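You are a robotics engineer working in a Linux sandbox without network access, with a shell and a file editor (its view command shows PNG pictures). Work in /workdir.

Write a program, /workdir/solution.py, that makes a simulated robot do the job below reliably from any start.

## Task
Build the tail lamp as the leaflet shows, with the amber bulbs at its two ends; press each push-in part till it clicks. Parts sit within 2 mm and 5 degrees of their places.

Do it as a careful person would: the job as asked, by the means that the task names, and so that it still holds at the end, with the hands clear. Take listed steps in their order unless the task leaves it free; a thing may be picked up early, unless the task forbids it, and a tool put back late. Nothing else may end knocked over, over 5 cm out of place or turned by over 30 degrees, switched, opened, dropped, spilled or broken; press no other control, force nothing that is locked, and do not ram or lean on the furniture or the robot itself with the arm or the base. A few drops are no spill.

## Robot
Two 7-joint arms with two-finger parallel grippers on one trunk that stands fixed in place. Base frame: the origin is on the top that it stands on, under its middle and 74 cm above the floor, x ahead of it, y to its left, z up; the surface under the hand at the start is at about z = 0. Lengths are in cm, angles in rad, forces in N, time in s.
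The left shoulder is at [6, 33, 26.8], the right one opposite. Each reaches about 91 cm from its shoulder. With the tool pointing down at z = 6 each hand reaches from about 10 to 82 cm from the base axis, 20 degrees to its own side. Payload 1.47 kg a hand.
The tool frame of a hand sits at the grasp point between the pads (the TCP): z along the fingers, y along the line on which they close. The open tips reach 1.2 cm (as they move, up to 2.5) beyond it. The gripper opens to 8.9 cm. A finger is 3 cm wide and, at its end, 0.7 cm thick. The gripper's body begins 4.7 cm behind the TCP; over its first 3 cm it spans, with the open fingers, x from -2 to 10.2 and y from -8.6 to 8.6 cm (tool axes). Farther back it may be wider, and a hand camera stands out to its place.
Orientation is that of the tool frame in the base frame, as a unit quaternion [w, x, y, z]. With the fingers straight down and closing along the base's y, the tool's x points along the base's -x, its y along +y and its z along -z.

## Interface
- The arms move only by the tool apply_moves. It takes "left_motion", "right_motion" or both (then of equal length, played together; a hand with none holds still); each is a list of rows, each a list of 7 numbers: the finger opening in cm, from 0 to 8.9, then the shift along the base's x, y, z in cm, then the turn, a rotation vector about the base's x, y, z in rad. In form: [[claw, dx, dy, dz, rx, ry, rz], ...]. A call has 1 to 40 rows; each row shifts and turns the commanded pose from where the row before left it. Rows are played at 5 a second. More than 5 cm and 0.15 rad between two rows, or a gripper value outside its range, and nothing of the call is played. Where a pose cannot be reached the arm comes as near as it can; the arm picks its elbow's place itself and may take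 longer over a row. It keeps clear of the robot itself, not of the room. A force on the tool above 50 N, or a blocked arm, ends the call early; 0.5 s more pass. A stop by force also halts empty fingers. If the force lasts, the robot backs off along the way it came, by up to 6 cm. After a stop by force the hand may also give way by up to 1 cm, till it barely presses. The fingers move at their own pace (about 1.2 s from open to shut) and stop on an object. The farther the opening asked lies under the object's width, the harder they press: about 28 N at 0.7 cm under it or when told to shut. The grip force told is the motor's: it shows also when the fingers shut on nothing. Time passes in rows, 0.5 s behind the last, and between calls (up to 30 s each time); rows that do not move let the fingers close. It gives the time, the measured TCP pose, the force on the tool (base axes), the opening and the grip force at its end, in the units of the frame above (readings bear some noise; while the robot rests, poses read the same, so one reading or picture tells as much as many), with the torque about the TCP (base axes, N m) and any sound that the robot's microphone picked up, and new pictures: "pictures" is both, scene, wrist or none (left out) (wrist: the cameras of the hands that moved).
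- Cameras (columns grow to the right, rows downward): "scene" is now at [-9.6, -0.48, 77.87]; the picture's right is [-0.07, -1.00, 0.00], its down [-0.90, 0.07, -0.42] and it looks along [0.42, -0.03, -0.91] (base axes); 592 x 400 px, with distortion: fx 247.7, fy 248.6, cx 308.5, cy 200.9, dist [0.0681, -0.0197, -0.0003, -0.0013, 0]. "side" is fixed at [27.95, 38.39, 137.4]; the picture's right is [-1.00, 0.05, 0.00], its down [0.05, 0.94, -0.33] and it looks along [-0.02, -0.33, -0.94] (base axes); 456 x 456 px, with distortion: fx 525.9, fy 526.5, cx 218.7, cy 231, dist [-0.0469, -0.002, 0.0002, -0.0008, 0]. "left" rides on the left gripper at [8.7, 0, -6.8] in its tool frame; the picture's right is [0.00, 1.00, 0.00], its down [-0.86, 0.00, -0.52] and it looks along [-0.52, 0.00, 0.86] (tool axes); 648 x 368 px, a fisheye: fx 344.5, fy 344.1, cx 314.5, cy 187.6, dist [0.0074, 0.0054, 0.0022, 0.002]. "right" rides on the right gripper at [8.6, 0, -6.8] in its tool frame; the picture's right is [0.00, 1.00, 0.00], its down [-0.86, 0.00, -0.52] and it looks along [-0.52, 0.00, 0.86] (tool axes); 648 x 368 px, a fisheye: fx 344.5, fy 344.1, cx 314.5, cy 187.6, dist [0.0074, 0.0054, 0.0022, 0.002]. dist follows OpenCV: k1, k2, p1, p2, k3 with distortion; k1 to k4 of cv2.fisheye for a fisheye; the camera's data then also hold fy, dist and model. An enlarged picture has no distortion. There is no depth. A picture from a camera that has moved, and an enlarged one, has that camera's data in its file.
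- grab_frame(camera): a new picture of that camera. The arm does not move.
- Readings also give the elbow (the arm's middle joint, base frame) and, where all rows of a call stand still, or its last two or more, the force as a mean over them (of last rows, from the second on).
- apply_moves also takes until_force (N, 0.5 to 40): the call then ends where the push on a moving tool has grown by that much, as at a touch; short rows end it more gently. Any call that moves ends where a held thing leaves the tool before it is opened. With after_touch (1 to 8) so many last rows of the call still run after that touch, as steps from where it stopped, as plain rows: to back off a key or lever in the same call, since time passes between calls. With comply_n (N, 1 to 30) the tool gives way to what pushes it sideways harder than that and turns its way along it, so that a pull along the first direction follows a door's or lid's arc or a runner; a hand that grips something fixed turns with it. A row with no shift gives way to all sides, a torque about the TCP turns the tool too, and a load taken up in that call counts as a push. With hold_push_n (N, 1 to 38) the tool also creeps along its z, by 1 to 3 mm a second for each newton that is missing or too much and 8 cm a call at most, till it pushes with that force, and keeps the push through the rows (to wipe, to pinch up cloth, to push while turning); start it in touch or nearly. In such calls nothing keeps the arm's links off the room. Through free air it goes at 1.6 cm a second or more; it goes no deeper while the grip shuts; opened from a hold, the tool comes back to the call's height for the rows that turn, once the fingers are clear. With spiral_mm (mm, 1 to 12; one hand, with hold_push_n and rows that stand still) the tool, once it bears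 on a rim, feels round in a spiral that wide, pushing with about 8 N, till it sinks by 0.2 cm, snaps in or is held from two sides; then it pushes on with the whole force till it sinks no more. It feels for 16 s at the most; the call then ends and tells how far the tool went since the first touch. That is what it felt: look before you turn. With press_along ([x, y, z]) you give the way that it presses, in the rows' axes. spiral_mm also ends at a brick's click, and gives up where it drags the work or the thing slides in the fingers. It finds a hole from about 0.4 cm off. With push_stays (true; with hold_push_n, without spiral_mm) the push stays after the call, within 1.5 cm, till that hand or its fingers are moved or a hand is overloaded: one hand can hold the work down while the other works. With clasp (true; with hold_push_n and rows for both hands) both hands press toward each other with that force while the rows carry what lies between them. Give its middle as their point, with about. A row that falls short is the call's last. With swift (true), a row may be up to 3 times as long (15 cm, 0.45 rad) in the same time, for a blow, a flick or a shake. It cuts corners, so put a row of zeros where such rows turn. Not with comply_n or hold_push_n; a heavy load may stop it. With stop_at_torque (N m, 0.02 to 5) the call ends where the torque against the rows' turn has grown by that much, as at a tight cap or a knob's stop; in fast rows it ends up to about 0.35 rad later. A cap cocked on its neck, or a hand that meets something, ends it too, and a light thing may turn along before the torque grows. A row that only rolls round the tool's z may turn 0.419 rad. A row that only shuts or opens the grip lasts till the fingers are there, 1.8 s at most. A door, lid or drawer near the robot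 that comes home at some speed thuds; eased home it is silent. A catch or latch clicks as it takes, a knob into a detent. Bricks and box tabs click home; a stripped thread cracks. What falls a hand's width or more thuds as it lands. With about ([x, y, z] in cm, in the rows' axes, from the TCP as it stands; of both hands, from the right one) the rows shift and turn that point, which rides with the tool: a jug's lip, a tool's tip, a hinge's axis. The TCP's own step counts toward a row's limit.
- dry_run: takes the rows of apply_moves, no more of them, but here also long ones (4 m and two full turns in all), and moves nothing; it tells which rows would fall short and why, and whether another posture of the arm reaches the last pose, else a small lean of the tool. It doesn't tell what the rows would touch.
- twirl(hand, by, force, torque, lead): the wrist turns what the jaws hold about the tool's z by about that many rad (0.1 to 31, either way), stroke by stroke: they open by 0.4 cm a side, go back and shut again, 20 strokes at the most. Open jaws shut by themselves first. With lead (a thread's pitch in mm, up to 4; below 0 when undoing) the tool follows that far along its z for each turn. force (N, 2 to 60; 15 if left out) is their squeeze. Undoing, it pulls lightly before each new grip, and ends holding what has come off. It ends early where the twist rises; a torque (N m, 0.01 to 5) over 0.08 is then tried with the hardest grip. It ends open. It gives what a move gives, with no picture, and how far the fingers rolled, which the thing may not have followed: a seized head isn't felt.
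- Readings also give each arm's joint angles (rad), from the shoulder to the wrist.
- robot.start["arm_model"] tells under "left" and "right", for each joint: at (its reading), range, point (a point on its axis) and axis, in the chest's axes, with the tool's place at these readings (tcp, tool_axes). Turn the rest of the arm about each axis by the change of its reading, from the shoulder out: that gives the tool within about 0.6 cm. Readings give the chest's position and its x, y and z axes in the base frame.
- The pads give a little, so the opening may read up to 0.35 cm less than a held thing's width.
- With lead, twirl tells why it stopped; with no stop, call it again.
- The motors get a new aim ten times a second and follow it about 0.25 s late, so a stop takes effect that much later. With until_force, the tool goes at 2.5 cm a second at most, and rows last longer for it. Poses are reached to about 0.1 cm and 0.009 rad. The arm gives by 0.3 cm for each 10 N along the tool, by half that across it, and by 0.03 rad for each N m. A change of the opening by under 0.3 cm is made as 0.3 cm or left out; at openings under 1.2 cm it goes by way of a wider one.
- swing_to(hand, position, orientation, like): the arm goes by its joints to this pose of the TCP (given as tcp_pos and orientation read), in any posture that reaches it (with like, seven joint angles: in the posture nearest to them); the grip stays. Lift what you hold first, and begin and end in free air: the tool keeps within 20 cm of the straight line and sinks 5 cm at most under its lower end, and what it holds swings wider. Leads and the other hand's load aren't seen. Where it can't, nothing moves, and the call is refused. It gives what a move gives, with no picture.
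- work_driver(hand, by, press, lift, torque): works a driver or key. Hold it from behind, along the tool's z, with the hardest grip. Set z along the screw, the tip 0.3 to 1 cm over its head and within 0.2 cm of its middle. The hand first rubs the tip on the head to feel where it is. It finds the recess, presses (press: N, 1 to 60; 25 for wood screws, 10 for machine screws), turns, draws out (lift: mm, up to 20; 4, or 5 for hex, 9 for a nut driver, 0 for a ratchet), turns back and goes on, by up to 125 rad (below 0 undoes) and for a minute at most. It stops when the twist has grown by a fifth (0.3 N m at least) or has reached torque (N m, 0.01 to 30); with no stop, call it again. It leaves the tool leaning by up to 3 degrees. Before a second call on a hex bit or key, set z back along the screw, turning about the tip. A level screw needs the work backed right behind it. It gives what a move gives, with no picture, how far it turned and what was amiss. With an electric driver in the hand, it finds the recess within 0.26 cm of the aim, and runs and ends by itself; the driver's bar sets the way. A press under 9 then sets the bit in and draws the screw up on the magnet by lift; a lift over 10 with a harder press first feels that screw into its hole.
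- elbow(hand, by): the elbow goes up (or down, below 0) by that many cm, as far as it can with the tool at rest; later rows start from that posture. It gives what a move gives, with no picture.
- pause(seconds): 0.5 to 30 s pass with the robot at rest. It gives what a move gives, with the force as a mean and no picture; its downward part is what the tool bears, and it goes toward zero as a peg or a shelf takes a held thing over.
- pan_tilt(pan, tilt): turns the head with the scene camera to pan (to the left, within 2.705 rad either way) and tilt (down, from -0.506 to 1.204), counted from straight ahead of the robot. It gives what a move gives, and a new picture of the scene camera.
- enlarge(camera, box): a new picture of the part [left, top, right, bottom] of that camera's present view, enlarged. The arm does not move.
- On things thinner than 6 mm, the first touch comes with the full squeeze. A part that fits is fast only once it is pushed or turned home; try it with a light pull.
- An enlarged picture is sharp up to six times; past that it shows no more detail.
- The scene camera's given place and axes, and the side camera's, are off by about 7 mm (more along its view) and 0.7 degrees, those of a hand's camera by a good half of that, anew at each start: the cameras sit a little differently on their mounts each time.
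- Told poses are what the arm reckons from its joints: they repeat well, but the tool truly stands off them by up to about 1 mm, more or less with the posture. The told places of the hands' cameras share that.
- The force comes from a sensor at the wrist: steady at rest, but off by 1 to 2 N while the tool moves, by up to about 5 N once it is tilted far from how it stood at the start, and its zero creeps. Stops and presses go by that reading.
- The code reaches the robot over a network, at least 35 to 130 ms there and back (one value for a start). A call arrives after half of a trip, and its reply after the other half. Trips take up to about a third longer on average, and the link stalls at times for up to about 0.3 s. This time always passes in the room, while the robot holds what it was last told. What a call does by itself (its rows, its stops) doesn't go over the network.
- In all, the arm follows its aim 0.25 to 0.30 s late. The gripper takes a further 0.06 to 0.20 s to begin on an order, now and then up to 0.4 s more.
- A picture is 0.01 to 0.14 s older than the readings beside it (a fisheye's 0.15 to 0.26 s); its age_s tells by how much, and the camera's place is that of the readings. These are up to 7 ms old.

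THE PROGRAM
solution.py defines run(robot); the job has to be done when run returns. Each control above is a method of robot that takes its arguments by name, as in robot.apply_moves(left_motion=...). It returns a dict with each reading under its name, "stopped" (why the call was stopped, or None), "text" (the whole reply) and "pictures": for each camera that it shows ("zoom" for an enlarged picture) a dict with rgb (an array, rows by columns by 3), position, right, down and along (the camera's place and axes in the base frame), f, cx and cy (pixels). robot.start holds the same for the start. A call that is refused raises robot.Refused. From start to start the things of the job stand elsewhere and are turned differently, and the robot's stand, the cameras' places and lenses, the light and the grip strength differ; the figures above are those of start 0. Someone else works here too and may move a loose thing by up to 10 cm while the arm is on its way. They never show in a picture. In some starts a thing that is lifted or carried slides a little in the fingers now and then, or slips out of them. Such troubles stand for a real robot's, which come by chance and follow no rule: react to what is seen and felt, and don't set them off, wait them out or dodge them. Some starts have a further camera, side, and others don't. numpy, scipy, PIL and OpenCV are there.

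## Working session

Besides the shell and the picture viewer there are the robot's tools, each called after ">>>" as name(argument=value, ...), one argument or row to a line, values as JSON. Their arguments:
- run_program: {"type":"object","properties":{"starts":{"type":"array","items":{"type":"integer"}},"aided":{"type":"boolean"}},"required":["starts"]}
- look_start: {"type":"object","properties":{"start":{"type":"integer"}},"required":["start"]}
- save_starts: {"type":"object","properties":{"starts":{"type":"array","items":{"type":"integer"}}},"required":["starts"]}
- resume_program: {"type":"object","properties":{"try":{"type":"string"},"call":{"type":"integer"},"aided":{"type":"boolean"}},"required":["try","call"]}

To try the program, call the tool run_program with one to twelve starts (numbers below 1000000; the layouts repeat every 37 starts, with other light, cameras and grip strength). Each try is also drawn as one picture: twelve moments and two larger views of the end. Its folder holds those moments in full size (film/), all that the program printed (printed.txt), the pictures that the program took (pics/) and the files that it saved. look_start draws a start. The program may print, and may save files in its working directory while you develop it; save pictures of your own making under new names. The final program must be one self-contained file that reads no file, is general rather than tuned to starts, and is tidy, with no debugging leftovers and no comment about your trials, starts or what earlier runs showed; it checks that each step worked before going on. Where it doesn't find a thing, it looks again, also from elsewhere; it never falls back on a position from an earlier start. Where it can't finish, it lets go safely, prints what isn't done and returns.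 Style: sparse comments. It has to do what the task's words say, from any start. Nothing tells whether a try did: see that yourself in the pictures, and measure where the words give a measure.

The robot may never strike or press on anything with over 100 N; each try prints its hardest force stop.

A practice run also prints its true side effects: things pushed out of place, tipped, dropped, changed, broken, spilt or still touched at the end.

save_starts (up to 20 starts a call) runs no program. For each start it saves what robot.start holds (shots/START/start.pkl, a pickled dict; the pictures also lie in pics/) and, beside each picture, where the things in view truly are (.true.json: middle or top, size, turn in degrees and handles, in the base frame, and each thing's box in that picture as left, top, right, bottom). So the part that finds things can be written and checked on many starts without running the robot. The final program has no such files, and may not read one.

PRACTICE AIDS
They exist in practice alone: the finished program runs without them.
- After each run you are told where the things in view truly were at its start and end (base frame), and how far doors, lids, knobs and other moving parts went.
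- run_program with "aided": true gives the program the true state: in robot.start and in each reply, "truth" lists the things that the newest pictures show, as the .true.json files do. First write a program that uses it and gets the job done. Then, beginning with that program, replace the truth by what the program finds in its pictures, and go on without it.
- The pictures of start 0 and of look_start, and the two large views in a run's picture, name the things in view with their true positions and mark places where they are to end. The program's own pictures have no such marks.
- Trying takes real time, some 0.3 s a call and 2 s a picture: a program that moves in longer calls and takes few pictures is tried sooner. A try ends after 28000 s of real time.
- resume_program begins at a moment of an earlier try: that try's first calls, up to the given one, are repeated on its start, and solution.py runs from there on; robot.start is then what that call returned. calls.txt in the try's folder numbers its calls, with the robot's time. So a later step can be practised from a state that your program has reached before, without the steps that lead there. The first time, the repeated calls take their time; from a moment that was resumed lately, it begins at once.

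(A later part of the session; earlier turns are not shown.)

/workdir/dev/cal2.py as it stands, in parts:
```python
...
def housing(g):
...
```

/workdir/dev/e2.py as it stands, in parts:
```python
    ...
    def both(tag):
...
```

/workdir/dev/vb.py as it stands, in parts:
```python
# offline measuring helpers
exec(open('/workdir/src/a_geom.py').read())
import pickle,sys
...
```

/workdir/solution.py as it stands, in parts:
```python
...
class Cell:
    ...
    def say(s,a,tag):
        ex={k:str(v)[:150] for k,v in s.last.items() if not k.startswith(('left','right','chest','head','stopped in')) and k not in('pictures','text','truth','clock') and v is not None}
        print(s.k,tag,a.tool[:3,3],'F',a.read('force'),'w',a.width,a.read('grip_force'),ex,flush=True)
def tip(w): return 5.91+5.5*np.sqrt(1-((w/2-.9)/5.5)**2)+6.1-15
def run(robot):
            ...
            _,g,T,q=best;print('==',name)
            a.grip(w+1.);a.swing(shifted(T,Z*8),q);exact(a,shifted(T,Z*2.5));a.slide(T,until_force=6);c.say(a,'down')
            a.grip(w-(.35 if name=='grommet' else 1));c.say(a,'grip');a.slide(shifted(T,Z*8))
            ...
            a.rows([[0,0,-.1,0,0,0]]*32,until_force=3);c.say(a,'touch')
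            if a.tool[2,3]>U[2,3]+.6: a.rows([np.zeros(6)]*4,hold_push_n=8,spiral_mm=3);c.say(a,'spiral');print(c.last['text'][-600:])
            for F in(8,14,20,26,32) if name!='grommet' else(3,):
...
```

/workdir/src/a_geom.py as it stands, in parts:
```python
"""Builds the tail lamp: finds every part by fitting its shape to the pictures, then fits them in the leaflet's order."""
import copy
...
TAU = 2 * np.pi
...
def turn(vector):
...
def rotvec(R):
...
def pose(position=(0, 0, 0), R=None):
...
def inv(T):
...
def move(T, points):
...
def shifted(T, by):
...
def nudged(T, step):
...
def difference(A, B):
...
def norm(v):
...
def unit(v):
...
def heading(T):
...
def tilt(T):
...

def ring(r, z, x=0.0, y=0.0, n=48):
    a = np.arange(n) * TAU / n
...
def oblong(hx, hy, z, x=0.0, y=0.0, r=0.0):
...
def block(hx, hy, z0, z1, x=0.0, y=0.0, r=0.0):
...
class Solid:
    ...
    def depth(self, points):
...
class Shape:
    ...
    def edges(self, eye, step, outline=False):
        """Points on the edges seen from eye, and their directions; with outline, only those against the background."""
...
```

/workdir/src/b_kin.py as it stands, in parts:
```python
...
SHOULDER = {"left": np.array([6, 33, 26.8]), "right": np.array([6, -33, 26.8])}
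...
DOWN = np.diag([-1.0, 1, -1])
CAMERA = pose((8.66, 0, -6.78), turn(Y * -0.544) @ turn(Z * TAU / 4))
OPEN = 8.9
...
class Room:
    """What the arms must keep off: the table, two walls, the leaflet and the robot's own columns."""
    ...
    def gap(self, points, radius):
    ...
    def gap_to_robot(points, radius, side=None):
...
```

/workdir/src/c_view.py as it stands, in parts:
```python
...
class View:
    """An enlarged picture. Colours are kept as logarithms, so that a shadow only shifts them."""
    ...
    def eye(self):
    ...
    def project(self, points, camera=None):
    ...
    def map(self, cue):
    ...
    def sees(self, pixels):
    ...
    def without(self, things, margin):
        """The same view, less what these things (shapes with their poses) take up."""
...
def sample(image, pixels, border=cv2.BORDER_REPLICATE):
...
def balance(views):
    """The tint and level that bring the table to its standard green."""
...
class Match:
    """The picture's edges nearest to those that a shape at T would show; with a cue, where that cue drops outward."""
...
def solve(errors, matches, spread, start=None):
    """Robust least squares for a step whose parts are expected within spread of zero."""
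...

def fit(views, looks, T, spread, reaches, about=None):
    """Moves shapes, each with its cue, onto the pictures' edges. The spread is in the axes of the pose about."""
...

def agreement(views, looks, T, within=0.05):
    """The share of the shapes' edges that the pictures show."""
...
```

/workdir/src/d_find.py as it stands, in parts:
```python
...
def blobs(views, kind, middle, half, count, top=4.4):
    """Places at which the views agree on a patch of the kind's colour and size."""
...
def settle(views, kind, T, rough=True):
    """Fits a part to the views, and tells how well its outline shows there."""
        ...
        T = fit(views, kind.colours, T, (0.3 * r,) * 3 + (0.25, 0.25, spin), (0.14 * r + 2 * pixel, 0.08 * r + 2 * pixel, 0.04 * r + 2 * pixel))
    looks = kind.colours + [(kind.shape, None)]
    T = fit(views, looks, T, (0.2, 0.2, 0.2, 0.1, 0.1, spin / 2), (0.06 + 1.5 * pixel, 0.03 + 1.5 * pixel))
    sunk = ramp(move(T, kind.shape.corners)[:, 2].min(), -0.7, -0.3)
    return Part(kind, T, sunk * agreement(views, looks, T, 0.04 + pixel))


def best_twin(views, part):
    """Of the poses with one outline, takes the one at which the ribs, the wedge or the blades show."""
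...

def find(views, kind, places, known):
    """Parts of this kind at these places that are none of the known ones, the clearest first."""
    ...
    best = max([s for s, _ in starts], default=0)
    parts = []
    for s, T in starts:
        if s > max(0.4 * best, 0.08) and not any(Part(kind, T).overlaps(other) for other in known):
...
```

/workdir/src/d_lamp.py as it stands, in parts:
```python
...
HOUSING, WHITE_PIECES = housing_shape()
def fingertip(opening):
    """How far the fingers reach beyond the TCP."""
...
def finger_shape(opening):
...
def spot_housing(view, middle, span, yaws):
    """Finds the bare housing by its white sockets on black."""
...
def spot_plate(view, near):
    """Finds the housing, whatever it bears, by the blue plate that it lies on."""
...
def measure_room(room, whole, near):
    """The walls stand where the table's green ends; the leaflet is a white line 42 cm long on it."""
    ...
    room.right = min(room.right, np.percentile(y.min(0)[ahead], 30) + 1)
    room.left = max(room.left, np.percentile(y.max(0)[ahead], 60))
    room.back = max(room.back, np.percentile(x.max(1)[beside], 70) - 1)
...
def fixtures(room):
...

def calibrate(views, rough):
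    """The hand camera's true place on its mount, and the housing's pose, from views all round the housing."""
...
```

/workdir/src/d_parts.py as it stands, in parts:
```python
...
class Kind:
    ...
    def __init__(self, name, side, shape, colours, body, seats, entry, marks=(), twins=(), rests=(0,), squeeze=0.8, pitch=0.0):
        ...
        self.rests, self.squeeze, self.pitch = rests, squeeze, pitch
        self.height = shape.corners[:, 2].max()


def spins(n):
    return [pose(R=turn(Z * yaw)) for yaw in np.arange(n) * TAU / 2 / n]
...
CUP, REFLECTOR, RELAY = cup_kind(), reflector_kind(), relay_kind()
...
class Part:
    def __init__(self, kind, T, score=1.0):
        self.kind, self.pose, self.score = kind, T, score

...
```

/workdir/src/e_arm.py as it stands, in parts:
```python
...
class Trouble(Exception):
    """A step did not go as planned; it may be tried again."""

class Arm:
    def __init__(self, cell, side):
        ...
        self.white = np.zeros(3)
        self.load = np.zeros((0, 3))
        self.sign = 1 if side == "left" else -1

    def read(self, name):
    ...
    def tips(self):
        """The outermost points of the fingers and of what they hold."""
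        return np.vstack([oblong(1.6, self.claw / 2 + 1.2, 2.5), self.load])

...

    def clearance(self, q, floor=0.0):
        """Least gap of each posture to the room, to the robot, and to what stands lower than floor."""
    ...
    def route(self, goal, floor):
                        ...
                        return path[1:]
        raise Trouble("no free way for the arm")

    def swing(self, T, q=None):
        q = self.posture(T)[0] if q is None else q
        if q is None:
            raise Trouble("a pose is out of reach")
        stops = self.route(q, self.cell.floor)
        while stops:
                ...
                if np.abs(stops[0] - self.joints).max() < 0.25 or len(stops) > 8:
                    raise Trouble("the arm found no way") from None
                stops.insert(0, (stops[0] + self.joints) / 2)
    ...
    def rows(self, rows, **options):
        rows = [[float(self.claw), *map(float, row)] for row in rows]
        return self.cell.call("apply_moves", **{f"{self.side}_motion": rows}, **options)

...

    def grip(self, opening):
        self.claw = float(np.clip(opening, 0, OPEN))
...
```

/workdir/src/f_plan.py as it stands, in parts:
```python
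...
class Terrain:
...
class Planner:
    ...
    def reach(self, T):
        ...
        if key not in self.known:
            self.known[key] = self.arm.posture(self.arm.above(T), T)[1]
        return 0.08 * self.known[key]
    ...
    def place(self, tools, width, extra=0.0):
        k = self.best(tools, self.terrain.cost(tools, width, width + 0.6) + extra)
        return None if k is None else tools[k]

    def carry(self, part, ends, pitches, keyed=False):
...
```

View /workdir/pics/m.png

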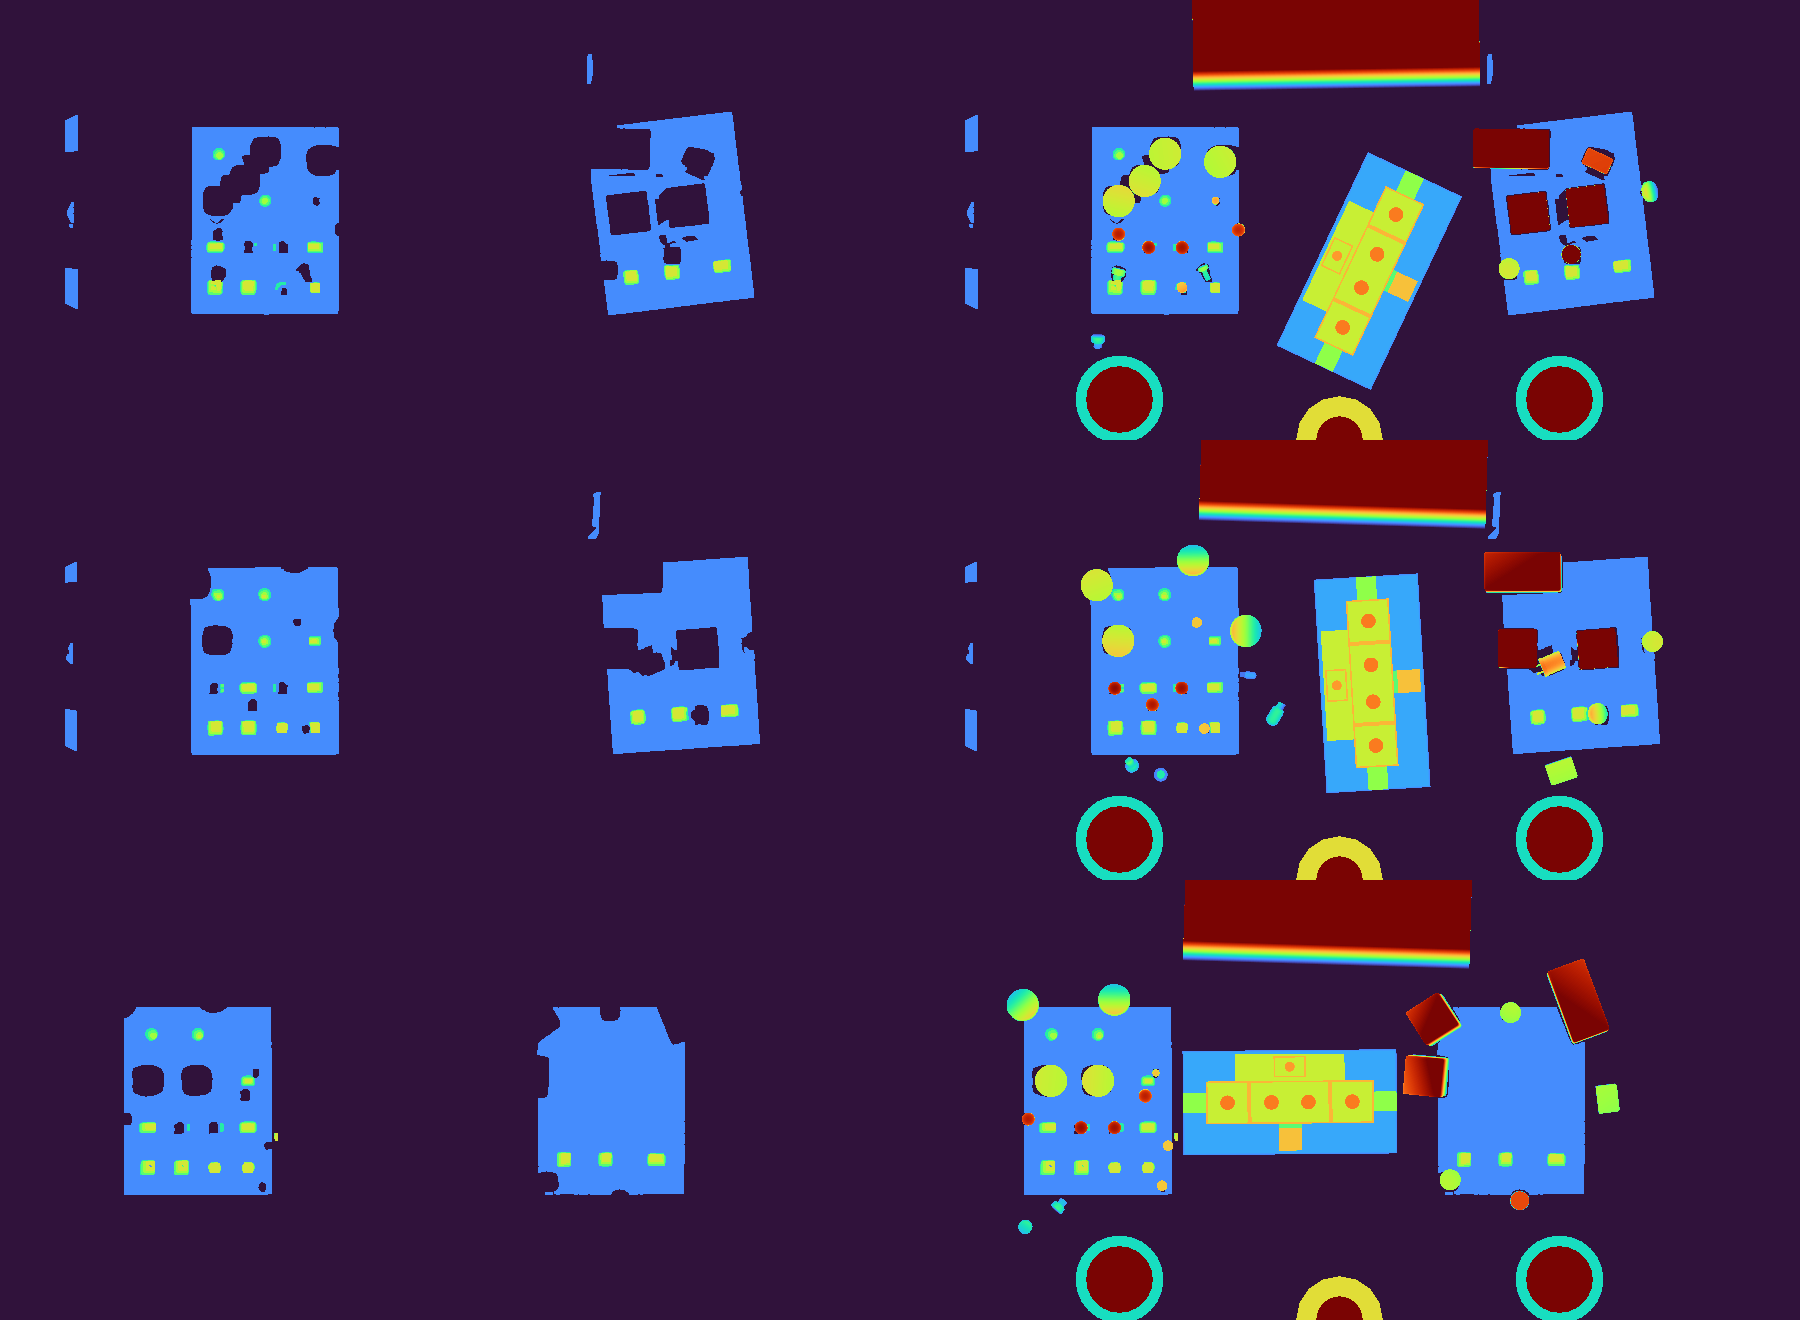

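```bash
cd /workdir; python - <<'E'
p='src/c_view.py';s=open(p).read()
a=s.index('def fit(');b=s.index('def agreement(')
s=s[:a]+'''def fit(views, looks, T, spread, reaches, about=None, swell=1e-5):
    """Moves shapes, each with its cue, onto the pictures' edges.

    The spread is in the axes of the pose about; swell is the share by which the shapes' size may be off."""
    middle = pose(looks[0][0].middle)
    about = T @ middle if about is None else about
    held = inv(about) @ T

    def errors(x):
        swollen = nudged(about, x[:6]) @ held @ middle @ np.diag([1 + x[6]] * 3 + [1]) @ inv(middle)
        return np.concatenate([m.errors(swollen) for m in matches])

    x = np.zeros(7)
    for reach in reaches:
        matches = [Match(view, shape, nudged(about, x[:6]) @ held, reach, cue) for view in views for shape, cue in looks]
        x = solve(errors, matches, np.r_[spread, swell], x)
    return nudged(about, x[:6]) @ held


'''+s[b:]
open(p,'w').write(s)

p='src/d_lamp.py';s=open(p).read()
s=s.replace("room.left = max(room.left, np.percentile(y.max(0)[ahead], 60))","room.left = np.clip(np.percentile(y.max(0)[ahead], 60), room.left, 62)")
s+='''

def refit_housing(views, T, place):
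    """The housing's pose as these views show it round a place on it, and how well they do."""
    looks, about, found = [(HOUSING, None)], T @ pose(place), []
    for reaches in ((0.15, 0.1, 0.07), (0.6, 0.35, 0.15, 0.07)):
        near = fit(views, looks, T, (0.3, 0.3, 0.03, 0.002, 0.002, 0.015), reaches, about)
        found.append((near, agreement(views, looks, near)))
    return max(found, key=lambda f: f[1])
'''
open(p,'w').write(s)

p='src/d_parts.py';s=open(p).read()
s=s.replace('''        self.height = shape.corners[:, 2].max()
''','''        self.height = shape.corners[:, 2].max()
        self.looks = colours + [(shape, None)]
        self.swell = 0.012 / self.half.min()
''')
s=s.replace("self.kind, self.pose, self.score = kind, T, score","self.kind, self.pose, self.score, self.tries = kind, T, score, 0")
open(p,'w').write(s)

p='src/d_find.py';s=open(p).read()
s=s.replace('''    looks = kind.colours + [(kind.shape, None)]
    T = fit(views, looks, T, (0.2, 0.2, 0.2, 0.1, 0.1, spin / 2), (0.06 + 1.5 * pixel, 0.03 + 1.5 * pixel))''','''    T = fit(views, kind.looks, T, (0.2, 0.2, 0.2, 0.1, 0.1, spin / 2), (0.06 + 1.5 * pixel, 0.03 + 1.5 * pixel), swell=kind.swell)''')
s=s.replace("agreement(views, looks, T, 0.04 + pixel)","agreement(views, kind.looks, T, 0.04 + pixel)")
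s+='''

def find_held(view, tool, part, contact, thorough):
    """Fits a part whose pose is kept in the tool's frame; it can only have slid along the pads or turned between them."""
    kind, about = part.kind, tool @ pose(contact)

    def attempt(T, loose, reaches):
        spread = (0.1 * loose, 0.08, 0.1 * loose ** 2, 0.015, 0.05 * loose, 0.015)
        if loose > 1:
            T = fit([view], kind.colours, T, spread, reaches, about, kind.swell)
        T = fit([view], kind.looks, T, spread, reaches[-2:], about, kind.swell)
        return agreement([view], kind.looks, T), T

    score, T = attempt(tool @ part.pose, 1, (0.15, 0.07) if thorough else (0.07, 0.05))
    slid = [attempt(tool @ part.pose, 2, (0.5, 0.3, 0.15, 0.07))]
    if max(score, slid[0][0]) < 0.75 * part.score:
        slid += [attempt(nudged(about, np.array([0, 0, z, 0, pitch, 0])) @ inv(about) @ tool @ part.pose, 2, (0.4, 0.25, 0.12, 0.07))
                 for z in (0, 0.6) for pitch in (0, -0.35, 0.35, -0.8, 0.8)]
    better = max(slid, key=lambda s: s[0])
    if better[0] > score + 0.08:
        score, T = better
    found = Part(kind, T, score)
    if kind.round and kind.marks and thorough:
        best_twin([view], found)
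        found.pose = fit([view], kind.marks, found.pose, (0.01, 0.01, 0.01, 0.005, 0.005, 0.05), (0.06, 0.04))
    found.pose = inv(tool) @ found.pose
    return found
'''
open(p,'w').write(s)

p='src/e_arm.py';s=open(p).read()
s=s.replace("        self.load = np.zeros((0, 3))\n","        self.part, self.span = None, 0.0\n")
a=s.index('        return np.vstack([oblong(1.6');b=s.index('    def clearance(')
s=s[:a]+'''        tips = oblong(1.6, self.claw / 2 + 1.2, 2.5)
        if self.part:
            corners = self.part.kind.shape.corners
            tips = np.vstack([tips, move(self.part.pose, block(*corners.max(0)[:2], 0, corners[:, 2].max()))])
        return tips

    def above(self, T, more=0.0):
        """The pose straight over T at which the hand may travel."""
        return shifted(T, Z * max(self.cell.floor + 0.6 + more - move(T, self.tips)[:, 2].min(), 0))

'''+s[b:]
a=s.index('    def grip(')
s=s[:a]+'''    def settle(self, T):
        for _ in range(3):
            self.rows(self.steps(T, 1.0) + [np.zeros(6)] * 2, until_force=8)
            error = difference(self.tool, T)
            if self.cell.state["stopped"] or norm(error[:3]) < 0.04 and norm(error[3:]) < 0.012:
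                break

    def approach(self, T):
        """Comes to T from straight above, minding what the hand may meet."""
        self.rise()
        q = self.posture(self.above(T), T)[0]
        if q is None:
            raise Trouble("a pose is out of reach")
        self.swing(q)
        self.slide(T, 0.5, until_force=5)
        if norm(self.tool[:3, 3] - T[:3, 3]) > 0.5:
            raise Trouble("the hand met something on its way down")

    def touch(self, depth, step=0.1):
        """Goes down by that much at most; tells whether it met something."""
        n = int(np.clip(np.ceil(depth / step), 1, 40))
        return bool(self.rows([np.r_[0, 0, -depth / n, 0, 0, 0]] * n, until_force=3)["stopped"])

    def push(self, force, **options):
        """Presses downward; tells whether something clicked."""
        state = self.rows([np.zeros(6)] * 6, hold_push_n=force, press_along=[0, 0, -1], **options)
        return any(sound in str(state["heard"]) for sound in ("snap", "click"))

    def grip(self, opening):
        if abs(opening - self.claw) > 0.05:
            self.claw = float(np.clip(opening, 0, OPEN))
            self.rows([np.zeros(6)] * 2)

    def release(self, by=0.6):
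        part, self.part = self.part, None
        self.grip(self.span + by)
        return Part(part.kind, self.tool @ part.pose)

    def rise(self):
        now = self.tool
        if self.above(now)[2, 3] > now[2, 3] + 0.3:
            self.slide(self.above(now), 1.5)

    def park(self):
        place = (33, 31 if self.side == "left" else -28, 30)
        if norm(self.tool[:3, 3] - place) > 2:
            self.rise()
            choices = [self.posture(pose(place, R[:3, :3] @ DOWN)) for R in about_z(4)]
            self.swing(min(choices, key=lambda c: c[1] + (0 if c[0] is None else 0.3 * abs(c[0][6] - self.joints[6])))[0])
'''
s=s.replace('''    def swing(self, T, q=None):
        q = self.posture(T)[0] if q is None else q
        if q is None:
            raise Trouble("a pose is out of reach")
''','''    def swing(self, q):
        if q is None:
            raise Trouble("a pose is out of reach")
''')
s=s.replace("        self.sign = 1 if side == \"left\" else -1\n","")
open(p,'w').write(s)

p='src/f_plan.py';s=open(p).read()
s=s.replace("self.arm.posture(self.arm.above(T), T)[1]","self.arm.posture(self.arm.above(T, 2.0), T)[1]")
s=s.replace('''        k = self.best(tools, self.terrain.cost(tools, width, width + 0.6) + extra)
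        return None if k is None else tools[k]
''','''        return self.best(tools, self.terrain.cost(tools, width, width + 0.6) + extra)
''')
s+='''
    def viewpoints(self, target, distance, count, aim=Z, slant=0.0):
        """Postures from which the hand's camera has the target in the direction aim, from as many sides as may be."""
        arm, choices = self.arm, []
        inward = unit((SHOULDER[arm.side] - target) * (1, 1, 0))
        for lean in (0, 0.3, -0.3, 0.55):
            for R in about_z(12):
                camera = turn(np.cross(inward, Z) * lean) @ R[:3, :3] @ DOWN @ turn(Y * -slant) @ CAMERA[:3, :3]
                way = camera @ aim
                if way[2] < -0.35:
                    T = pose(target - distance * way, camera) @ inv(CAMERA)
                    T = shifted(T, way / way[2] * (arm.above(T, 0.4)[2, 3] - T[2, 3]))
                    sight = target - np.outer(np.linspace(2, 14, 25), way)
                    blind = (sample(self.terrain.heights, cell_of(sight)) > sight[:, 2]).any()
                    choices.append([T, way, 0.3 * abs(lean) + 0.4 * blind, None])
        enough = 1.9 * np.arcsin(np.sin(0.54 + slant) * np.sin(np.pi / max(count, 3)))
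        chosen = []
        while choices and len(chosen) < count:
            apart = [min([enough] + [np.arccos(min(c[1] @ d[1], 1)) for d in chosen]) - c[2] for c in choices]
            turned = [0 if chosen else 0.05 * norm(rotvec(c[0][:3, :3] @ arm.tool[:3, :3].T)) for c in choices]
            choice = choices.pop(int(np.argmax(np.subtract(apart, turned))))
            if choice[3] is not None:
                chosen.append(choice)
                continue
            choice[3], cost = arm.posture(choice[0])
            if choice[3] is not None and arm.clearance(choice[3][None], arm.cell.floor)[0] > 0.2:
                choice[2] += 0.03 * cost
                choices.append(choice)
        return sorted((c[3] for c in chosen), key=lambda q: q[6] * -np.sign(arm.joints[6]))
'''
open(p,'w').write(s)
E
cat > src/g_cell.py <<'E'


# ---------------------------------------------------------------- looking

ZONES = {"left": np.array([33.0, 31, 1]), "right": np.array([33.0, -29, 1])}
ELSEWHERE = [np.array([x, y, 1.0]) for y in (0, 16, -16, 44, -42) for x in (22, 46)]


class Cell:
    """The robot, and what it knows of the table."""

    def __init__(self, robot):
        self.robot, self.state = robot, robot.start
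        self.room, self.random = Room(), np.random.default_rng(0)
        self.arms = {side: Arm(self, side) for side in SHOULDER}
        self.housing, self.fixtures = pose(), []
        self.loose, self.fitted, self.phantoms = [], [], []
        self.relief, self.fixed = np.zeros(CELLS, np.float32), np.zeros(CELLS, np.float32)
        self.last_seen = {}

    def call(self, name, **arguments):
        self.state = {**self.state, "heard": None, "stopped": None, **getattr(self.robot, name)(**arguments)}
        for arm in self.arms.values():
            if arm.part and (arm.width < (arm.claw + arm.span) / 2 - 0.05 or arm.read("grip_force") < 1):
                kind, arm.part = arm.part.kind, None
                self.last_seen[kind] = arm.tool[:3, 3] * (1, 1, 0) + Z
                raise Trouble(f"the {kind.name} slipped out")
        return self.state

    @property
    def parts(self):
        return self.loose + [Part(p.kind, self.housing @ p.pose) for p in self.fitted]

    @property
    def floor(self):
        """The height over which the hands may travel."""
        return 0.7 + max([6.0] + [move(p.pose, p.kind.shape.corners)[:, 2].max() for p in self.parts])

    def terrain(self, *without):
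        things = [(HOUSING, self.housing)] + [p.thing for p in self.parts if p not in without]
        return Terrain(stamp(np.maximum(self.relief, self.fixed), things))

    def use(self, side):
        self.arms[side].other.park()
        return self.arms[side]

    def picture(self, arm, target, radius):
        lens = self.robot.start["pictures"][arm.side]
        seen = move(inv(arm.tool @ CAMERA @ arm.mount), target)
        size = np.array(lens["rgb"].shape[1::-1])
        half = np.clip(lens["f"] * radius / norm(seen), size[1] / 12, size[1] / 2)
        middle = np.array([lens["cx"], lens["cy"]]) + lens["f"] * np.arctan2(norm(seen[:2]), seen[2]) * unit(seen[:2])
        middle = np.clip(middle, half, size - half)
        picture = self.call("enlarge", camera=arm.side, box=np.r_[middle - half, middle + half].tolist())["pictures"]["zoom"]
        arm.offset = arm.offset + picture["position"] - (arm.tool @ CAMERA)[:3, 3]
        fingers = (finger_shape(arm.width), arm.tool)
        return View(picture, arm.mount, arm.white).without([fingers], 0.1 if arm.mount[0, 3] else 0.8).without(self.fixtures, 0.3)

    def look_round(self, arm, target, distance, count, radius, slant=0.0, without=()):
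        arm.rise()
        if not arm.part:
            arm.grip(OPEN)
        views = []
        for q in Planner(arm, self.terrain(*without)).viewpoints(target, distance, count, slant=slant):
            try:
                arm.swing(q)
            except NoWay:
                continue
            self.call("pause", seconds=0.5)
            views.append(self.picture(arm, target, radius))
        if len(views) < 2:
            raise Trouble("there is no good view of a place")
        return views

    def get_bearings(self):
        """Finds the room and the housing from the head, then sets each hand's camera right against the housing."""
        for arm in sorted(self.arms.values(), key=lambda a: -a.tool[1, 3] * SHOULDER[a.side][1]):
            arm.park()
        lens = self.robot.start["pictures"]["scene"]
        middle = View(lens).project(np.array([36.0, 0, 0]))
        size = np.array(lens["rgb"].shape[1::-1])
        boxes = (np.r_[0, 0, size], np.r_[middle - 0.22 * size, middle + 0.22 * size].clip(0, np.r_[size, size]))
        pictures = [self.call("enlarge", camera="scene", box=box.tolist())["pictures"]["zoom"] for box in boxes]
        whole, near = (View(picture, white=balance([View(pictures[1])])) for picture in pictures)
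        measure_room(self.room, whole, near)
        rough = self.housing = spot_housing(near, (33, 0), (17, 17), np.arange(0, TAU, 0.04))
        if rough is None:
            raise Trouble("the housing is not in sight")
        for side in ("right", "left"):
            arm = self.use(side)
            arm.mount, arm.white = np.eye(4), np.zeros(3)
            views = self.look_round(arm, move(self.housing, 3 * Z), 29, 4, 99)
            found = calibrate(views, self.housing)
            if found is None:
                raise Trouble("the housing is not where it was")
            arm.white, (arm.mount, self.housing) = balance(views), found
        dx, dy = self.housing[:2, 3] - rough[:2, 3]
        self.room.right, self.room.back = self.room.right + dy, self.room.back + dx
        self.room.leaflet = shifted(self.room.leaflet, (dx - 0.3, dy, 0))
        self.fixtures = fixtures(self.room)
        stamp(self.fixed, self.fixtures)

    def missing(self, kind):
        return len(kind.seats) - sum(p.kind is kind for p in self.parts) - sum(a.part.kind is kind for a in self.arms.values() if a.part)

    def free_places(self, places, kind, known):
        room = self.room
        return [p for p in places if room.gap(p + Z, 0) > 0.5 and room.gap_to_robot(p, 0, kind.side) > 0 and p[1] < room.left - 1
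                and not any(o.kind is kind and norm(o.middle - p) < 1.5 for o in self.phantoms)
                and not any(s.depth(move(inv(o.pose), p[None]))[0] > -0.2 for o in known for s in o.kind.shape.solids)]

    def survey(self, middle, distance, kinds, over_housing=False):
        """Looks at a stretch of the table: forgets the parts that have gone from it, and finds those that are missing."""
        views = self.look_round(self.use("left" if middle[1] > 0 else "right"), middle, distance, 4, 99)
        bare = [view.without([(HOUSING, self.housing)], 0.3) for view in views]
        for part in list(self.loose):
            if sum(view.sees(view.project(part.middle)) for view in bare) > 2 and settle(bare, part.kind, part.pose, False).score < 0.25:
                self.loose.remove(part)
        half = 0.63 * distance
        for kind in PLAINEST_FIRST:
            n, seen, known = self.missing(kind), views if over_housing else bare, self.parts
            if n > 0 and kind in kinds:
                places = blobs(seen, kind, middle[:2], (half, half), n + 25, 9.0 if over_housing else 4.4)
                found = find(seen, kind, self.free_places(places, kind, known)[:n + 7], known)
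                self.loose += [part for part in found if part.score > 0.2][:n]
        carve(self.relief, [view.without([p.thing for p in self.parts], 0.1) for view in bare], middle, half)

    def search(self, kind):
        """Looks for a part that is missing, first where it was last."""
        last = self.last_seen.get(kind, ZONES[kind.side])
        places = [(last, 30), (ZONES[kind.side], 40)] + [(p, 32) for p in sorted(ELSEWHERE, key=lambda p: norm(p - last))]
        for middle, distance in places:
            self.survey(middle, distance, LEAFLET_ORDER, norm(middle - self.housing[:3, 3]) < 22)
            if any(p.kind is kind for p in self.loose):
                return
        self.phantoms.clear()
        raise Trouble(f"no {kind.name} is in sight")

    def inspect(self, part):
        """Measures a part, and what stands round it, from close by."""
        kind, place = part.kind, part.middle
        arm = self.use(kind.side if abs(place[1]) < 12 or place[1] * SHOULDER[kind.side][1] > 0 else self.arms[kind.side].other.side)
        radius = kind.shape.radius + 4
        views = self.look_round(arm, place, 15 + radius, 3, radius, 0.4 if kind is RELAY else 0.0, [part])
        others = [p for p in self.parts if p is not part]
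        found = find(views, kind, [place], others, [part.pose])
        if not found or found[0].score < 0.3:
            places = blobs(views, kind, place[:2], (5, 5), 3, place[2] + 2)
            found = sorted(found + find(views, kind, self.free_places(places, kind, others), others), key=lambda p: -p.score)
        if not found or found[0].score < 0.22:
            self.loose.remove(part)
            self.phantoms.append(part)
            self.last_seen.setdefault(kind, place)
            raise Trouble(f"the {kind.name} is not where it was")
        part.pose = found[0].pose
        if kind.marks:
            best_twin(views, part)
        for other in self.loose:
            if other is not part and norm(other.middle - part.middle) < radius:
                again = settle(views, other.kind, other.pose, False)
                other.pose = again.pose if again.score > 0.45 else other.pose
        things = [(HOUSING, self.housing)] + [p.thing for p in self.parts]
        carve(self.relief, [view.without(things, 0.08) for view in views], part.middle, radius)
        return arm, views

    def refind_housing(self, arm):
        views = self.look_round(arm, move(self.housing, 2 * Z), 36, 3, 99)
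        if arm.part:
            views = [view.without([(arm.part.kind.shape, view.told @ inv(CAMERA) @ arm.part.pose)], 0.3) for view in views]
        starts = [self.housing] + [spot_plate(view, self.housing)[1] for view in views]
        T, score = max((refit_housing(views, T, 3 * Z) for T in starts), key=lambda f: f[1])
        if score < 0.2:
            raise Trouble("the housing is not in sight")
        self.housing = flat_on_table(T)
E
cat > src/h_job.py <<'E'


# ---------------------------------------------------------------- the job

PRESS = 29
ALL_ROUND = np.radians(np.arange(-180, 180, 10))


class Job(Cell):
    def pick(self, arm, part, grasp, width):
        kind, T = part.kind, part.pose @ grasp
        arm.grip(width + 0.7)
        arm.approach(shifted(T, Z * (0.8 + max(move(part.pose, kind.shape.corners)[:, 2].max() - move(T, arm.tips)[:, 2].min(), 0))))
        arm.settle(pose((*T[:2, 3], arm.tool[2, 3]), T[:3, :3]))
        if arm.touch(arm.tool[2, 3] - T[2, 3], 0.15) and arm.tool[2, 3] > T[2, 3] + 0.25:
            raise Trouble(f"the fingers met something beside the {kind.name}")
        arm.grip(max(width - kind.squeeze, 0))
        if not width - 0.45 < arm.width < width + 0.3 or arm.read("grip_force") < 2:
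            arm.grip(width + 0.7)
            raise Trouble(f"the fingers missed the {kind.name}")
        self.loose.remove(part)
        held = inv(arm.tool) @ part.pose
        held[1, 3] -= move(held, Z * (kind.low + kind.top) / 2)[1]
        arm.part, arm.span = Part(kind, held, 0.7), arm.width
        arm.rows([0.2 * np.r_[Z, 0, 0, 0]] * 6)
        arm.rise()

    def check_hold(self, arm, view, thorough):
        kind = arm.part.kind
        contact = np.clip(move(arm.part.pose, Z * (kind.low + kind.top) / 2), (-1.2, 0, -1), (1.2, 0, fingertip(arm.span) - 0.3))
        found = find_held(view, arm.tool, arm.part, contact, thorough)
        if found.score > 0.2:
            arm.part = found
        elif thorough:
            raise Trouble(f"the {kind.name} is not seen in the fingers")

    def study_hold(self, arm):
        """Looks at the held part against the bare table."""
        terrain, part = self.terrain(), arm.part
        aim = unit(move(inv(CAMERA), part.middle))
        between = (arm.tool[:3, 3] + self.housing[:3, 3]) / 2
        for spot in terrain.spots(self.room, arm.side, between, min(1.5 * part.kind.shape.radius + 1, 6), 3):
            for q in Planner(arm, terrain).viewpoints(spot, 22, 1, aim):
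                arm.swing(q)
                self.call("pause", seconds=0.5)
                return self.check_hold(arm, self.picture(arm, move(arm.tool, part.middle), part.kind.shape.radius + 1), True)
        self.check_hold(arm, self.picture(arm, move(arm.tool, part.middle), part.kind.shape.radius + 1), True)

    def set_down(self, arm, T):
        arm.approach(shifted(T, Z))
        arm.touch(1.5)
        self.loose.append(arm.release(1.0))
        arm.rise()

    def stagings(self, arm, terrain, kind, slopes):
        """Ways in which a part may lie on open stretches of the table, with its top toward the arm first."""
        near = (ZONES[arm.side] + move(self.housing, Z)) / 2
        for slope in slopes:
            for spot in terrain.spots(self.room, arm.side, near, kind.shape.radius + 2.5, 4):
                ends = resting(kind, spot, slope)
                toward = ends[:, :3, 2] @ unit((SHOULDER[arm.side] - spot) * (1, 1, 0))
                yield from np.array_split(ends[np.argsort(-toward)], 3 if slope else 1)

    def put_aside(self, arm):
        """Lays the held part on the bare table, as nearly as it rests by itself."""
        part, terrain = arm.part, self.terrain()
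        closing = part.pose[1, :2]
        level = pose(R=turn(Z * -np.round(np.arctan2(-closing[0], closing[1]) / (0.01 if part.kind.round else TAU / 4)) * (0.01 if part.kind.round else TAU / 4)))
        planner = Planner(arm, terrain)
        for raised in (0, 0.5):
            for ends in self.stagings(arm, terrain, part.kind, part.kind.rests + (0, 0.5, 1.0, 1.5, 2.2, np.pi)):
                tools = pose(Z * raised) @ ends @ level @ inv(part.pose)
                k = planner.place(tools, arm.span)
                if k is not None:
                    return self.set_down(arm, tools[k])
        raise Trouble(f"there is no room to put the {part.kind.name} down")

    def restage(self, arm, part, seat=None):
        """Moves a part to where it can be taken for its seat, or at least stands it up further; tells whether there is a way."""
        kind, terrain = part.kind, self.terrain(part)
        slopes = [s for s in kind.rests if s < tilt(part.pose) + 0.35] or kind.rests[:1]
        for hand in (arm, arm.other):
            planner, plans = Planner(hand, terrain), []
            for ends in self.stagings(hand, terrain, kind, slopes):
                plan = planner.carry(part, ends, ALL_ROUND)
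                if plan and (not plans or abs(tilt(plan[3]) - tilt(plans[0][3])) < 0.1):
                    plans.append(plan)
                    if seat is None or planner.direct(Part(kind, plan[3]), self.housing @ seat):
                        plans.reverse()
                        break
                if len(plans) > 3 or plan and plans[-1] is not plan:
                    break
            if plans:
                _, grasp, width, end = plans[0]
                self.pick(self.use(hand.side), part, grasp, width)
                self.set_down(hand, end @ grasp)
                return True
        return False

    def make_room(self, arm, part):
        """Moves away the neighbour that keeps the fingers from a part."""
        neighbours = sorted((p for p in self.loose if p is not part), key=lambda p: norm(p.middle - part.middle) - p.kind.shape.radius)
        for other in neighbours[:3]:
            if norm(other.middle - part.middle) - other.kind.shape.radius - part.kind.shape.radius < 5:
                if self.restage(self.inspect(other)[0], other):
                    return
        raise Trouble(f"the fingers find no way to the {part.kind.name}")

    def line_up(self, arm, end, height):
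        """Brings the held part to that height over its end, by what the camera shows of both."""
        kind = arm.part.kind
        for _ in range(4):
            view = self.picture(arm, move(arm.tool, arm.part.pose[:3, 3]), kind.shape.radius + 4)
            self.check_hold(arm, view, False)
            seen, score = refit_housing([view.without([(kind.shape, arm.tool @ arm.part.pose)], 0.15)], self.housing, end[:3, 3])
            if score < 0.15:
                self.refind_housing(arm)
                arm.approach(shifted(self.housing @ end, Z * height) @ inv(arm.part.pose))
                continue
            self.housing = flat_on_table(seen)
            T = shifted(seen @ end, Z * height) @ inv(arm.part.pose)
            error = difference(arm.tool, T)
            arm.settle(T)
            if norm(error[:3]) < 0.45 and norm(error[3:]) < 0.1:
                return
        raise Trouble(f"the {kind.name} does not line up with its seat")

    def insert(self, arm, seat):
        """Sets the held part into its seat and lets go; tells whether it clicked."""
        kind = arm.part.kind
        ends = seat @ about_z(2 if kind.marks else 24)
        k = Planner(arm, self.terrain()).place(self.housing @ ends @ inv(arm.part.pose), arm.span)
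        if k is None:
            raise Trouble(f"the {kind.name} cannot be fitted as it is held")
        height, inside = kind.entry - seat[2, 3] + 0.7, (kind.entry + seat[2, 3] + 0.15) / 2

        def sunk():
            return move(arm.tool, arm.part.pose[:3, 3])[2] < inside

        arm.approach(shifted(self.housing @ ends[k], Z * height) @ inv(arm.part.pose))
        for twist in (0, 0.12, -0.12) if kind.round and kind.marks else (0, 0):
            self.line_up(arm, ends[k] @ pose(R=turn(Z * twist)), height)
            arm.touch(height + 0.5)
            clicked = not sunk() and arm.push(8, spiral_mm=3)
            if sunk():
                firm = tilt(arm.tool @ pose(R=DOWN)) < 0.25 and kind.squeeze > 0.5
                clicked |= arm.push(4 if kind is CUP else PRESS if firm else 7, comply_n=2)
                arm.release()
                arm.rise()
                return clicked
            arm.slide(shifted(arm.tool, Z * 0.8))
        raise Trouble(f"the {kind.name} does not find its seat")

    def press(self, arm, kind, seat):
        """Presses a part home with the shut fingers; tells whether it clicked, and how far over home it is then."""
        top, asides = move(self.housing @ seat, Z * kind.height), (0, 0.5, -0.5, 1, -1)
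        tools = np.concatenate([pose(top + 0.2 * Z) @ about_z(24) @ pose(R=DOWN) @ pose((x, 0, -fingertip(0))) for x in asides])
        extra = np.repeat(np.square(asides), 24) + 0.1 * norm(tools[:, :3, 0] - arm.tool[:3, 0])
        arm.rise()
        arm.grip(0)
        k = Planner(arm, self.terrain()).place(tools, 0, extra)
        if k is None:
            raise Trouble(f"the fingers find no way to press the {kind.name}")
        arm.approach(shifted(tools[k], Z * 1.2))
        arm.settle(shifted(tools[k], Z * 1.2))
        clicked = arm.touch(1.8) and arm.push(PRESS, comply_n=2)
        over = arm.tool[2, 3] - fingertip(0) - top[2]
        arm.rise()
        return clicked, over

    def sits(self, part, seat, views):
        """Whether the part is in its seat, if not yet home."""
        if norm(part.pose[:3, 3] - move(self.housing, seat[:3, 3])) > 1.5:
            return False
        seen, score = refit_housing([view.without([part.thing], 0.1) for view in views], self.housing, seat[:3, 3])
        off = inv((seen if score > 0.15 else self.housing) @ seat) @ part.pose
        return norm(off[:2, 3]) < 0.3 and off[2, 3] < (part.kind.entry - seat[2, 3]) * 0.6 and tilt(off) < 0.17

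    def work_on(self, kind, seat):
        """One round of work toward filling a seat; tells whether it is filled."""
        if not any(p.kind is kind for p in self.loose):
            self.search(kind)
        place = move(self.housing, seat[:3, 3])
        part = min((p for p in self.loose if p.kind is kind), key=lambda p: (norm(p.middle - place) > 4, p.tries, -p.score))
        part.tries += 1
        arm, views = self.inspect(part)
        if self.sits(part, seat, views):
            self.loose.remove(part)
            clicked, over = (False, 0) if kind is CUP else self.press(arm, kind, seat)
            if clicked or abs(over) < 0.25:
                return True
            self.loose.append(part)
            raise Trouble(f"the {kind.name} does not go home")
        terrain = self.terrain(part)
        for hand in (arm, arm.other):
            plan = Planner(hand, terrain).direct(part, self.housing @ seat)
            if plan:
                self.pick(self.use(hand.side), part, *plan[1:3])
                self.study_hold(hand)
                if self.insert(hand, seat) or kind is not CUP and self.press(hand, kind, seat)[0]:
                    return True
                self.loose.append(Part(kind, self.housing @ seat))
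                return False
        if not self.restage(arm, part, seat):
            self.make_room(arm, part)
        return False

    def free_hands(self):
        for arm in self.arms.values():
            try:
                arm.rise()
                if arm.part:
                    self.put_aside(arm)
            except Trouble as trouble:
                print(f"Putting a part down: {trouble}.")
                if arm.part:
                    for _ in range(5):
                        if arm.touch(3.0):
                            break
                    self.loose.append(arm.release())
                arm.rise()

    def persist(self, step, tries):
        for _ in range(tries):
            try:
                if step() is not False:
                    return True
            except Trouble as trouble:
                print(f"Trying again: {trouble}.")
                self.persist(self.free_hands, 2) if step != self.free_hands else None
        return False

    def build(self):
        """Does the job, and returns what is left of it."""
        todo = [(kind, seat) for kind in LEAFLET_ORDER for seat in kind.seats]
        if not self.persist(self.get_bearings, 3):
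            return todo
        for side in ("right", "left"):
            self.persist(lambda: self.survey(ZONES[side], 40, [k for k in LEAFLET_ORDER if k.side == side]), 2)
        while todo and self.persist(lambda: self.work_on(*todo[0]), 12):
            self.fitted.append(Part(*todo.pop(0)))
        return todo


def run(robot):
    job = Job(robot)
    left = job.build()
    for arm in job.arms.values():
        job.persist(arm.park, 2)
    print("Not fitted: " + ", ".join(kind.name for kind, _ in left) + "." if left else "The tail lamp is built.")
E
python - <<'E'
p='/workdir/src/e_arm.py';s=open(p).read()
s=s.replace('''class Arm:''','''class NoWay(Trouble):
    """The arm cannot get to a posture from where it is."""


class Arm:''').replace('raise Trouble("no free way for the arm")','raise NoWay("there is no free way for the arm")').replace('raise Trouble("the arm found no way")','raise NoWay("the arm found no way")')
open(p,'w').write(s)
p='/workdir/src/a_geom.py';s=open(p).read()
s=s.replace('''def ring(''','''def flat_on_table(T):
    return pose(T[:3, 3] * (1, 1, 0), turn(Z * heading(T)))


def ring(''')
open(p,'w').write(s)
p='/workdir/src/d_find.py';s=open(p).read()
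s=s.replace("def find(views, kind, places, known):","def find(views, kind, places, known, hints=()):")
s=s.replace("    parts = []\n    for s, T in starts:","    parts = []\n    for s, T in starts + [(0.95 * best, T) for T in hints]:")
open(p,'w').write(s)
E
cat > dev/trace.py <<'E'


# ---- development trace (never part of the final program)
import os, sys, pickle, time, traceback, builtins
cv2.setNumThreads(1)
np.set_printoptions(precision=2, suppress=True, linewidth=200)
_LOG = None; _N = [0]; _PICS = []; _T0 = time.time(); _ALL = []
def _log(*a):
    builtins.print(*a, file=_LOG, flush=True)
def print(*a):
    _log('##', *a); _ALL.append(f'{_N[0]}:' + ' '.join(map(str, a)).replace('Trying again: ', ''))
def _p(T): return f'{T[:3,3]} t{np.degrees(tilt(T)):.0f} y{np.degrees(heading(T)):.0f}'
def _fmt(x):
    if isinstance(x, Part): return f'<{x.kind.name} {x.middle} t{np.degrees(tilt(x.pose)):.0f} y{np.degrees(heading(x.pose)):.0f} s{x.score:.2f}>'
    if isinstance(x, Kind): return x.name
    if isinstance(x, Arm): return x.side
    if isinstance(x, View): return f'V{getattr(x,"n","")}'
    if isinstance(x, np.ndarray): return '{' + _p(x) + '}' if x.shape == (4, 4) else str(x) if x.size < 8 else f'array{x.shape}'
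    if isinstance(x, (list, tuple)): return '[' + ' '.join(_fmt(y) for y in x[:5]) + ']'
    if isinstance(x, float): return f'{x:.2f}'
    return str(x)[:40]
_call = Cell.call
def _traced(self, name, **k):
    _N[0] += 1
    try: return _call(self, name, **k)
    except self.robot.Refused as e:
        _log(f'  {_N[0]} {name} REFUSED', str(e)[:200]); raise
    finally:
        side = k.get('hand') or ('left' if 'left_motion' in k else 'right' if 'right_motion' in k else None)
        if side:
            a = self.arms[side]; s = self.state
            o = ' '.join(f'{x}={y}' for x, y in k.items() if x in ('until_force', 'hold_push_n', 'spiral_mm'))
            d = np.sum(k[side + '_motion'], 0)[1:4] if name == 'apply_moves' else ''
            _log(f'  {_N[0]} {name[:5]} {side[0]} {d} {o} -> {a.tool[:3,3]} t{np.degrees(np.arccos(min(1,-a.tool[2,2]))):.0f} F{a.read("force")} w{a.width:.2f} g{a.read("grip_force"):.0f}', 'HEARD ' + str(s['heard']) if s['heard'] else '', 'STOP ' + s['stopped'].split(':', 1)[-1][:70] if s['stopped'] else '', s.get(f'the {side} tool went since the first touch', '') if 'spiral_mm' in k else '')
        if name == 'enlarge':
            _PICS.append(dict(n=_N[0], cam=k['camera'], tag='', pic={x: y for x, y in self.state['pictures']['zoom'].items() if x != 'rgb'}, truth=self.state.get('truth')))
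Cell.call = _traced
_picture = Cell.picture
def _tpicture(self, arm, target, radius):
    v = _picture(self, arm, target, radius); v.n = len(_PICS) - 1
    _PICS[-1].update(tag=sys._getframe(1).f_code.co_name + '/' + sys._getframe(2).f_code.co_name, mount=arm.mount, white=arm.white, tool=arm.tool, width=arm.width, housing=self.housing, leaflet=(self.room.leaflet, self.room.half),
                     held=arm.part and (arm.part.kind.name, arm.part.pose, arm.part.score), fits=[])
    return v
Cell.picture = _tpicture
def _wrap(owner, name, after=None):
    f = getattr(owner, name) if owner else globals()[name]
    def g(*a, **k):
        args = ' '.join(_fmt(x) for x in (a[1:] if owner else a)); t = time.process_time()
        if owner in (Job, Cell): _log(f'> {name} {args}')
        r = f(*a, **k)
        extra = after(a, r) if after else ''
        if r is not None or extra or owner not in (Job, Cell): _log(f'< {name}', '' if owner in (Job, Cell) else args, '=', _fmt(r), extra or '', f'{time.process_time() - t:.1f}s')
        return r
    setattr(owner, name, g) if owner else globals().__setitem__(name, g)
def _inspected(a, r):
    for v in r[1]: _PICS[v.n]['fits'].append((a[1].kind.name, a[1].pose))
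    return _fmt(a[1])
def _surveyed(a, r):
    for p in _PICS[-4:]: p['fits'] = [(q.kind.name, q.pose) for q in a[0].loose]
    return '\n   ' + '\n   '.join(_fmt(p) for p in a[0].loose)
def _held(a, r):
    _PICS[a[0].n]['fits'].append((r.kind.name, a[1] @ r.pose)); d = r.pose @ inv(a[2].pose)
    return f'moved {r.middle - a[2].middle} {rotvec(d[:3,:3])}'
def _housed(a, r):
    for v in a[0]: _PICS[v.n]['fits'].append(('housing', r[0]))
    return f'moved {move(r[0], a[2]) - move(a[1], a[2])} {difference(a[1], r[0])[5]:.3f}'
for _n in ('pick', 'insert', 'press', 'restage', 'make_room', 'put_aside', 'work_on', 'sits', 'set_down'): _wrap(Job, _n)
_wrap(Cell, 'inspect', _inspected); _wrap(Cell, 'survey', _surveyed); _wrap(Cell, 'search'); _wrap(Cell, 'refind_housing')
_wrap(Planner, 'direct', lambda a, r: r and f'pitch {np.degrees(np.arcsin(-r[1][2,0])):.0f} tip {r[1][:3,3] + r[1][:3,2] * fingertip(r[2])} pick tilt {np.degrees(np.arccos(min(1,-(a[1].pose @ r[1])[2,2]))):.0f}')
_wrap(None, 'find', lambda a, r: ' '.join(f'{p.raw[0]:.2f}/{p.raw[1]:.2f}' for p in r[:6])); _wrap(None, 'find_held', _held); _wrap(None, 'refit_housing', _housed); _wrap(None, 'best_twin')
_wrap(None, 'calibrate', lambda a, r: r and f'{difference(np.eye(4), r[0])} agree {[round(agreement([v], [(HOUSING, None)], r[1]), 2) for v in a[0]]}')
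_run = run
def run(robot):
    global _LOG
    _LOG = open('log.txt', 'w')
    try: _run(robot)
    except Exception:
        _log(traceback.format_exc()); _ALL.append(traceback.format_exc()[-700:])
    finally:
        pickle.dump(_PICS, open('log.pkl', 'wb'))
        builtins.print(f'{_N[0]} calls {len(_PICS)} pics {time.time() - _T0:.0f}s cpu {time.process_time():.0f}s |', ' '.join(_ALL)[-1100:])
E
cat > mk.sh <<'E'
#!/bin/sh
# mk.sh [final]: builds solution.py from src (with the trace unless final)
cd /workdir
if [ "$1" = final ]; then cat src/a_geom.py src/b_kin.py src/c_cues.py src/c_view.py src/d_lamp.py src/d_parts.py src/d_find.py src/e_arm.py src/f_plan.py src/g_cell.py src/h_job.py > solution.py
else (echo "import os; os.environ['OMP_NUM_THREADS'] = os.environ['OPENBLAS_NUM_THREADS'] = '1'"; cat src/a_geom.py src/b_kin.py src/c_cues.py src/c_view.py src/d_lamp.py src/d_parts.py src/d_find.py src/e_arm.py src/f_plan.py src/g_cell.py src/h_job.py dev/trace.py $2) > solution.py; fi
python -c "import solution" && wc -l solution.py
E
chmod +x mk.sh; ./mk.sh
```

```text
1831 solution.py
```

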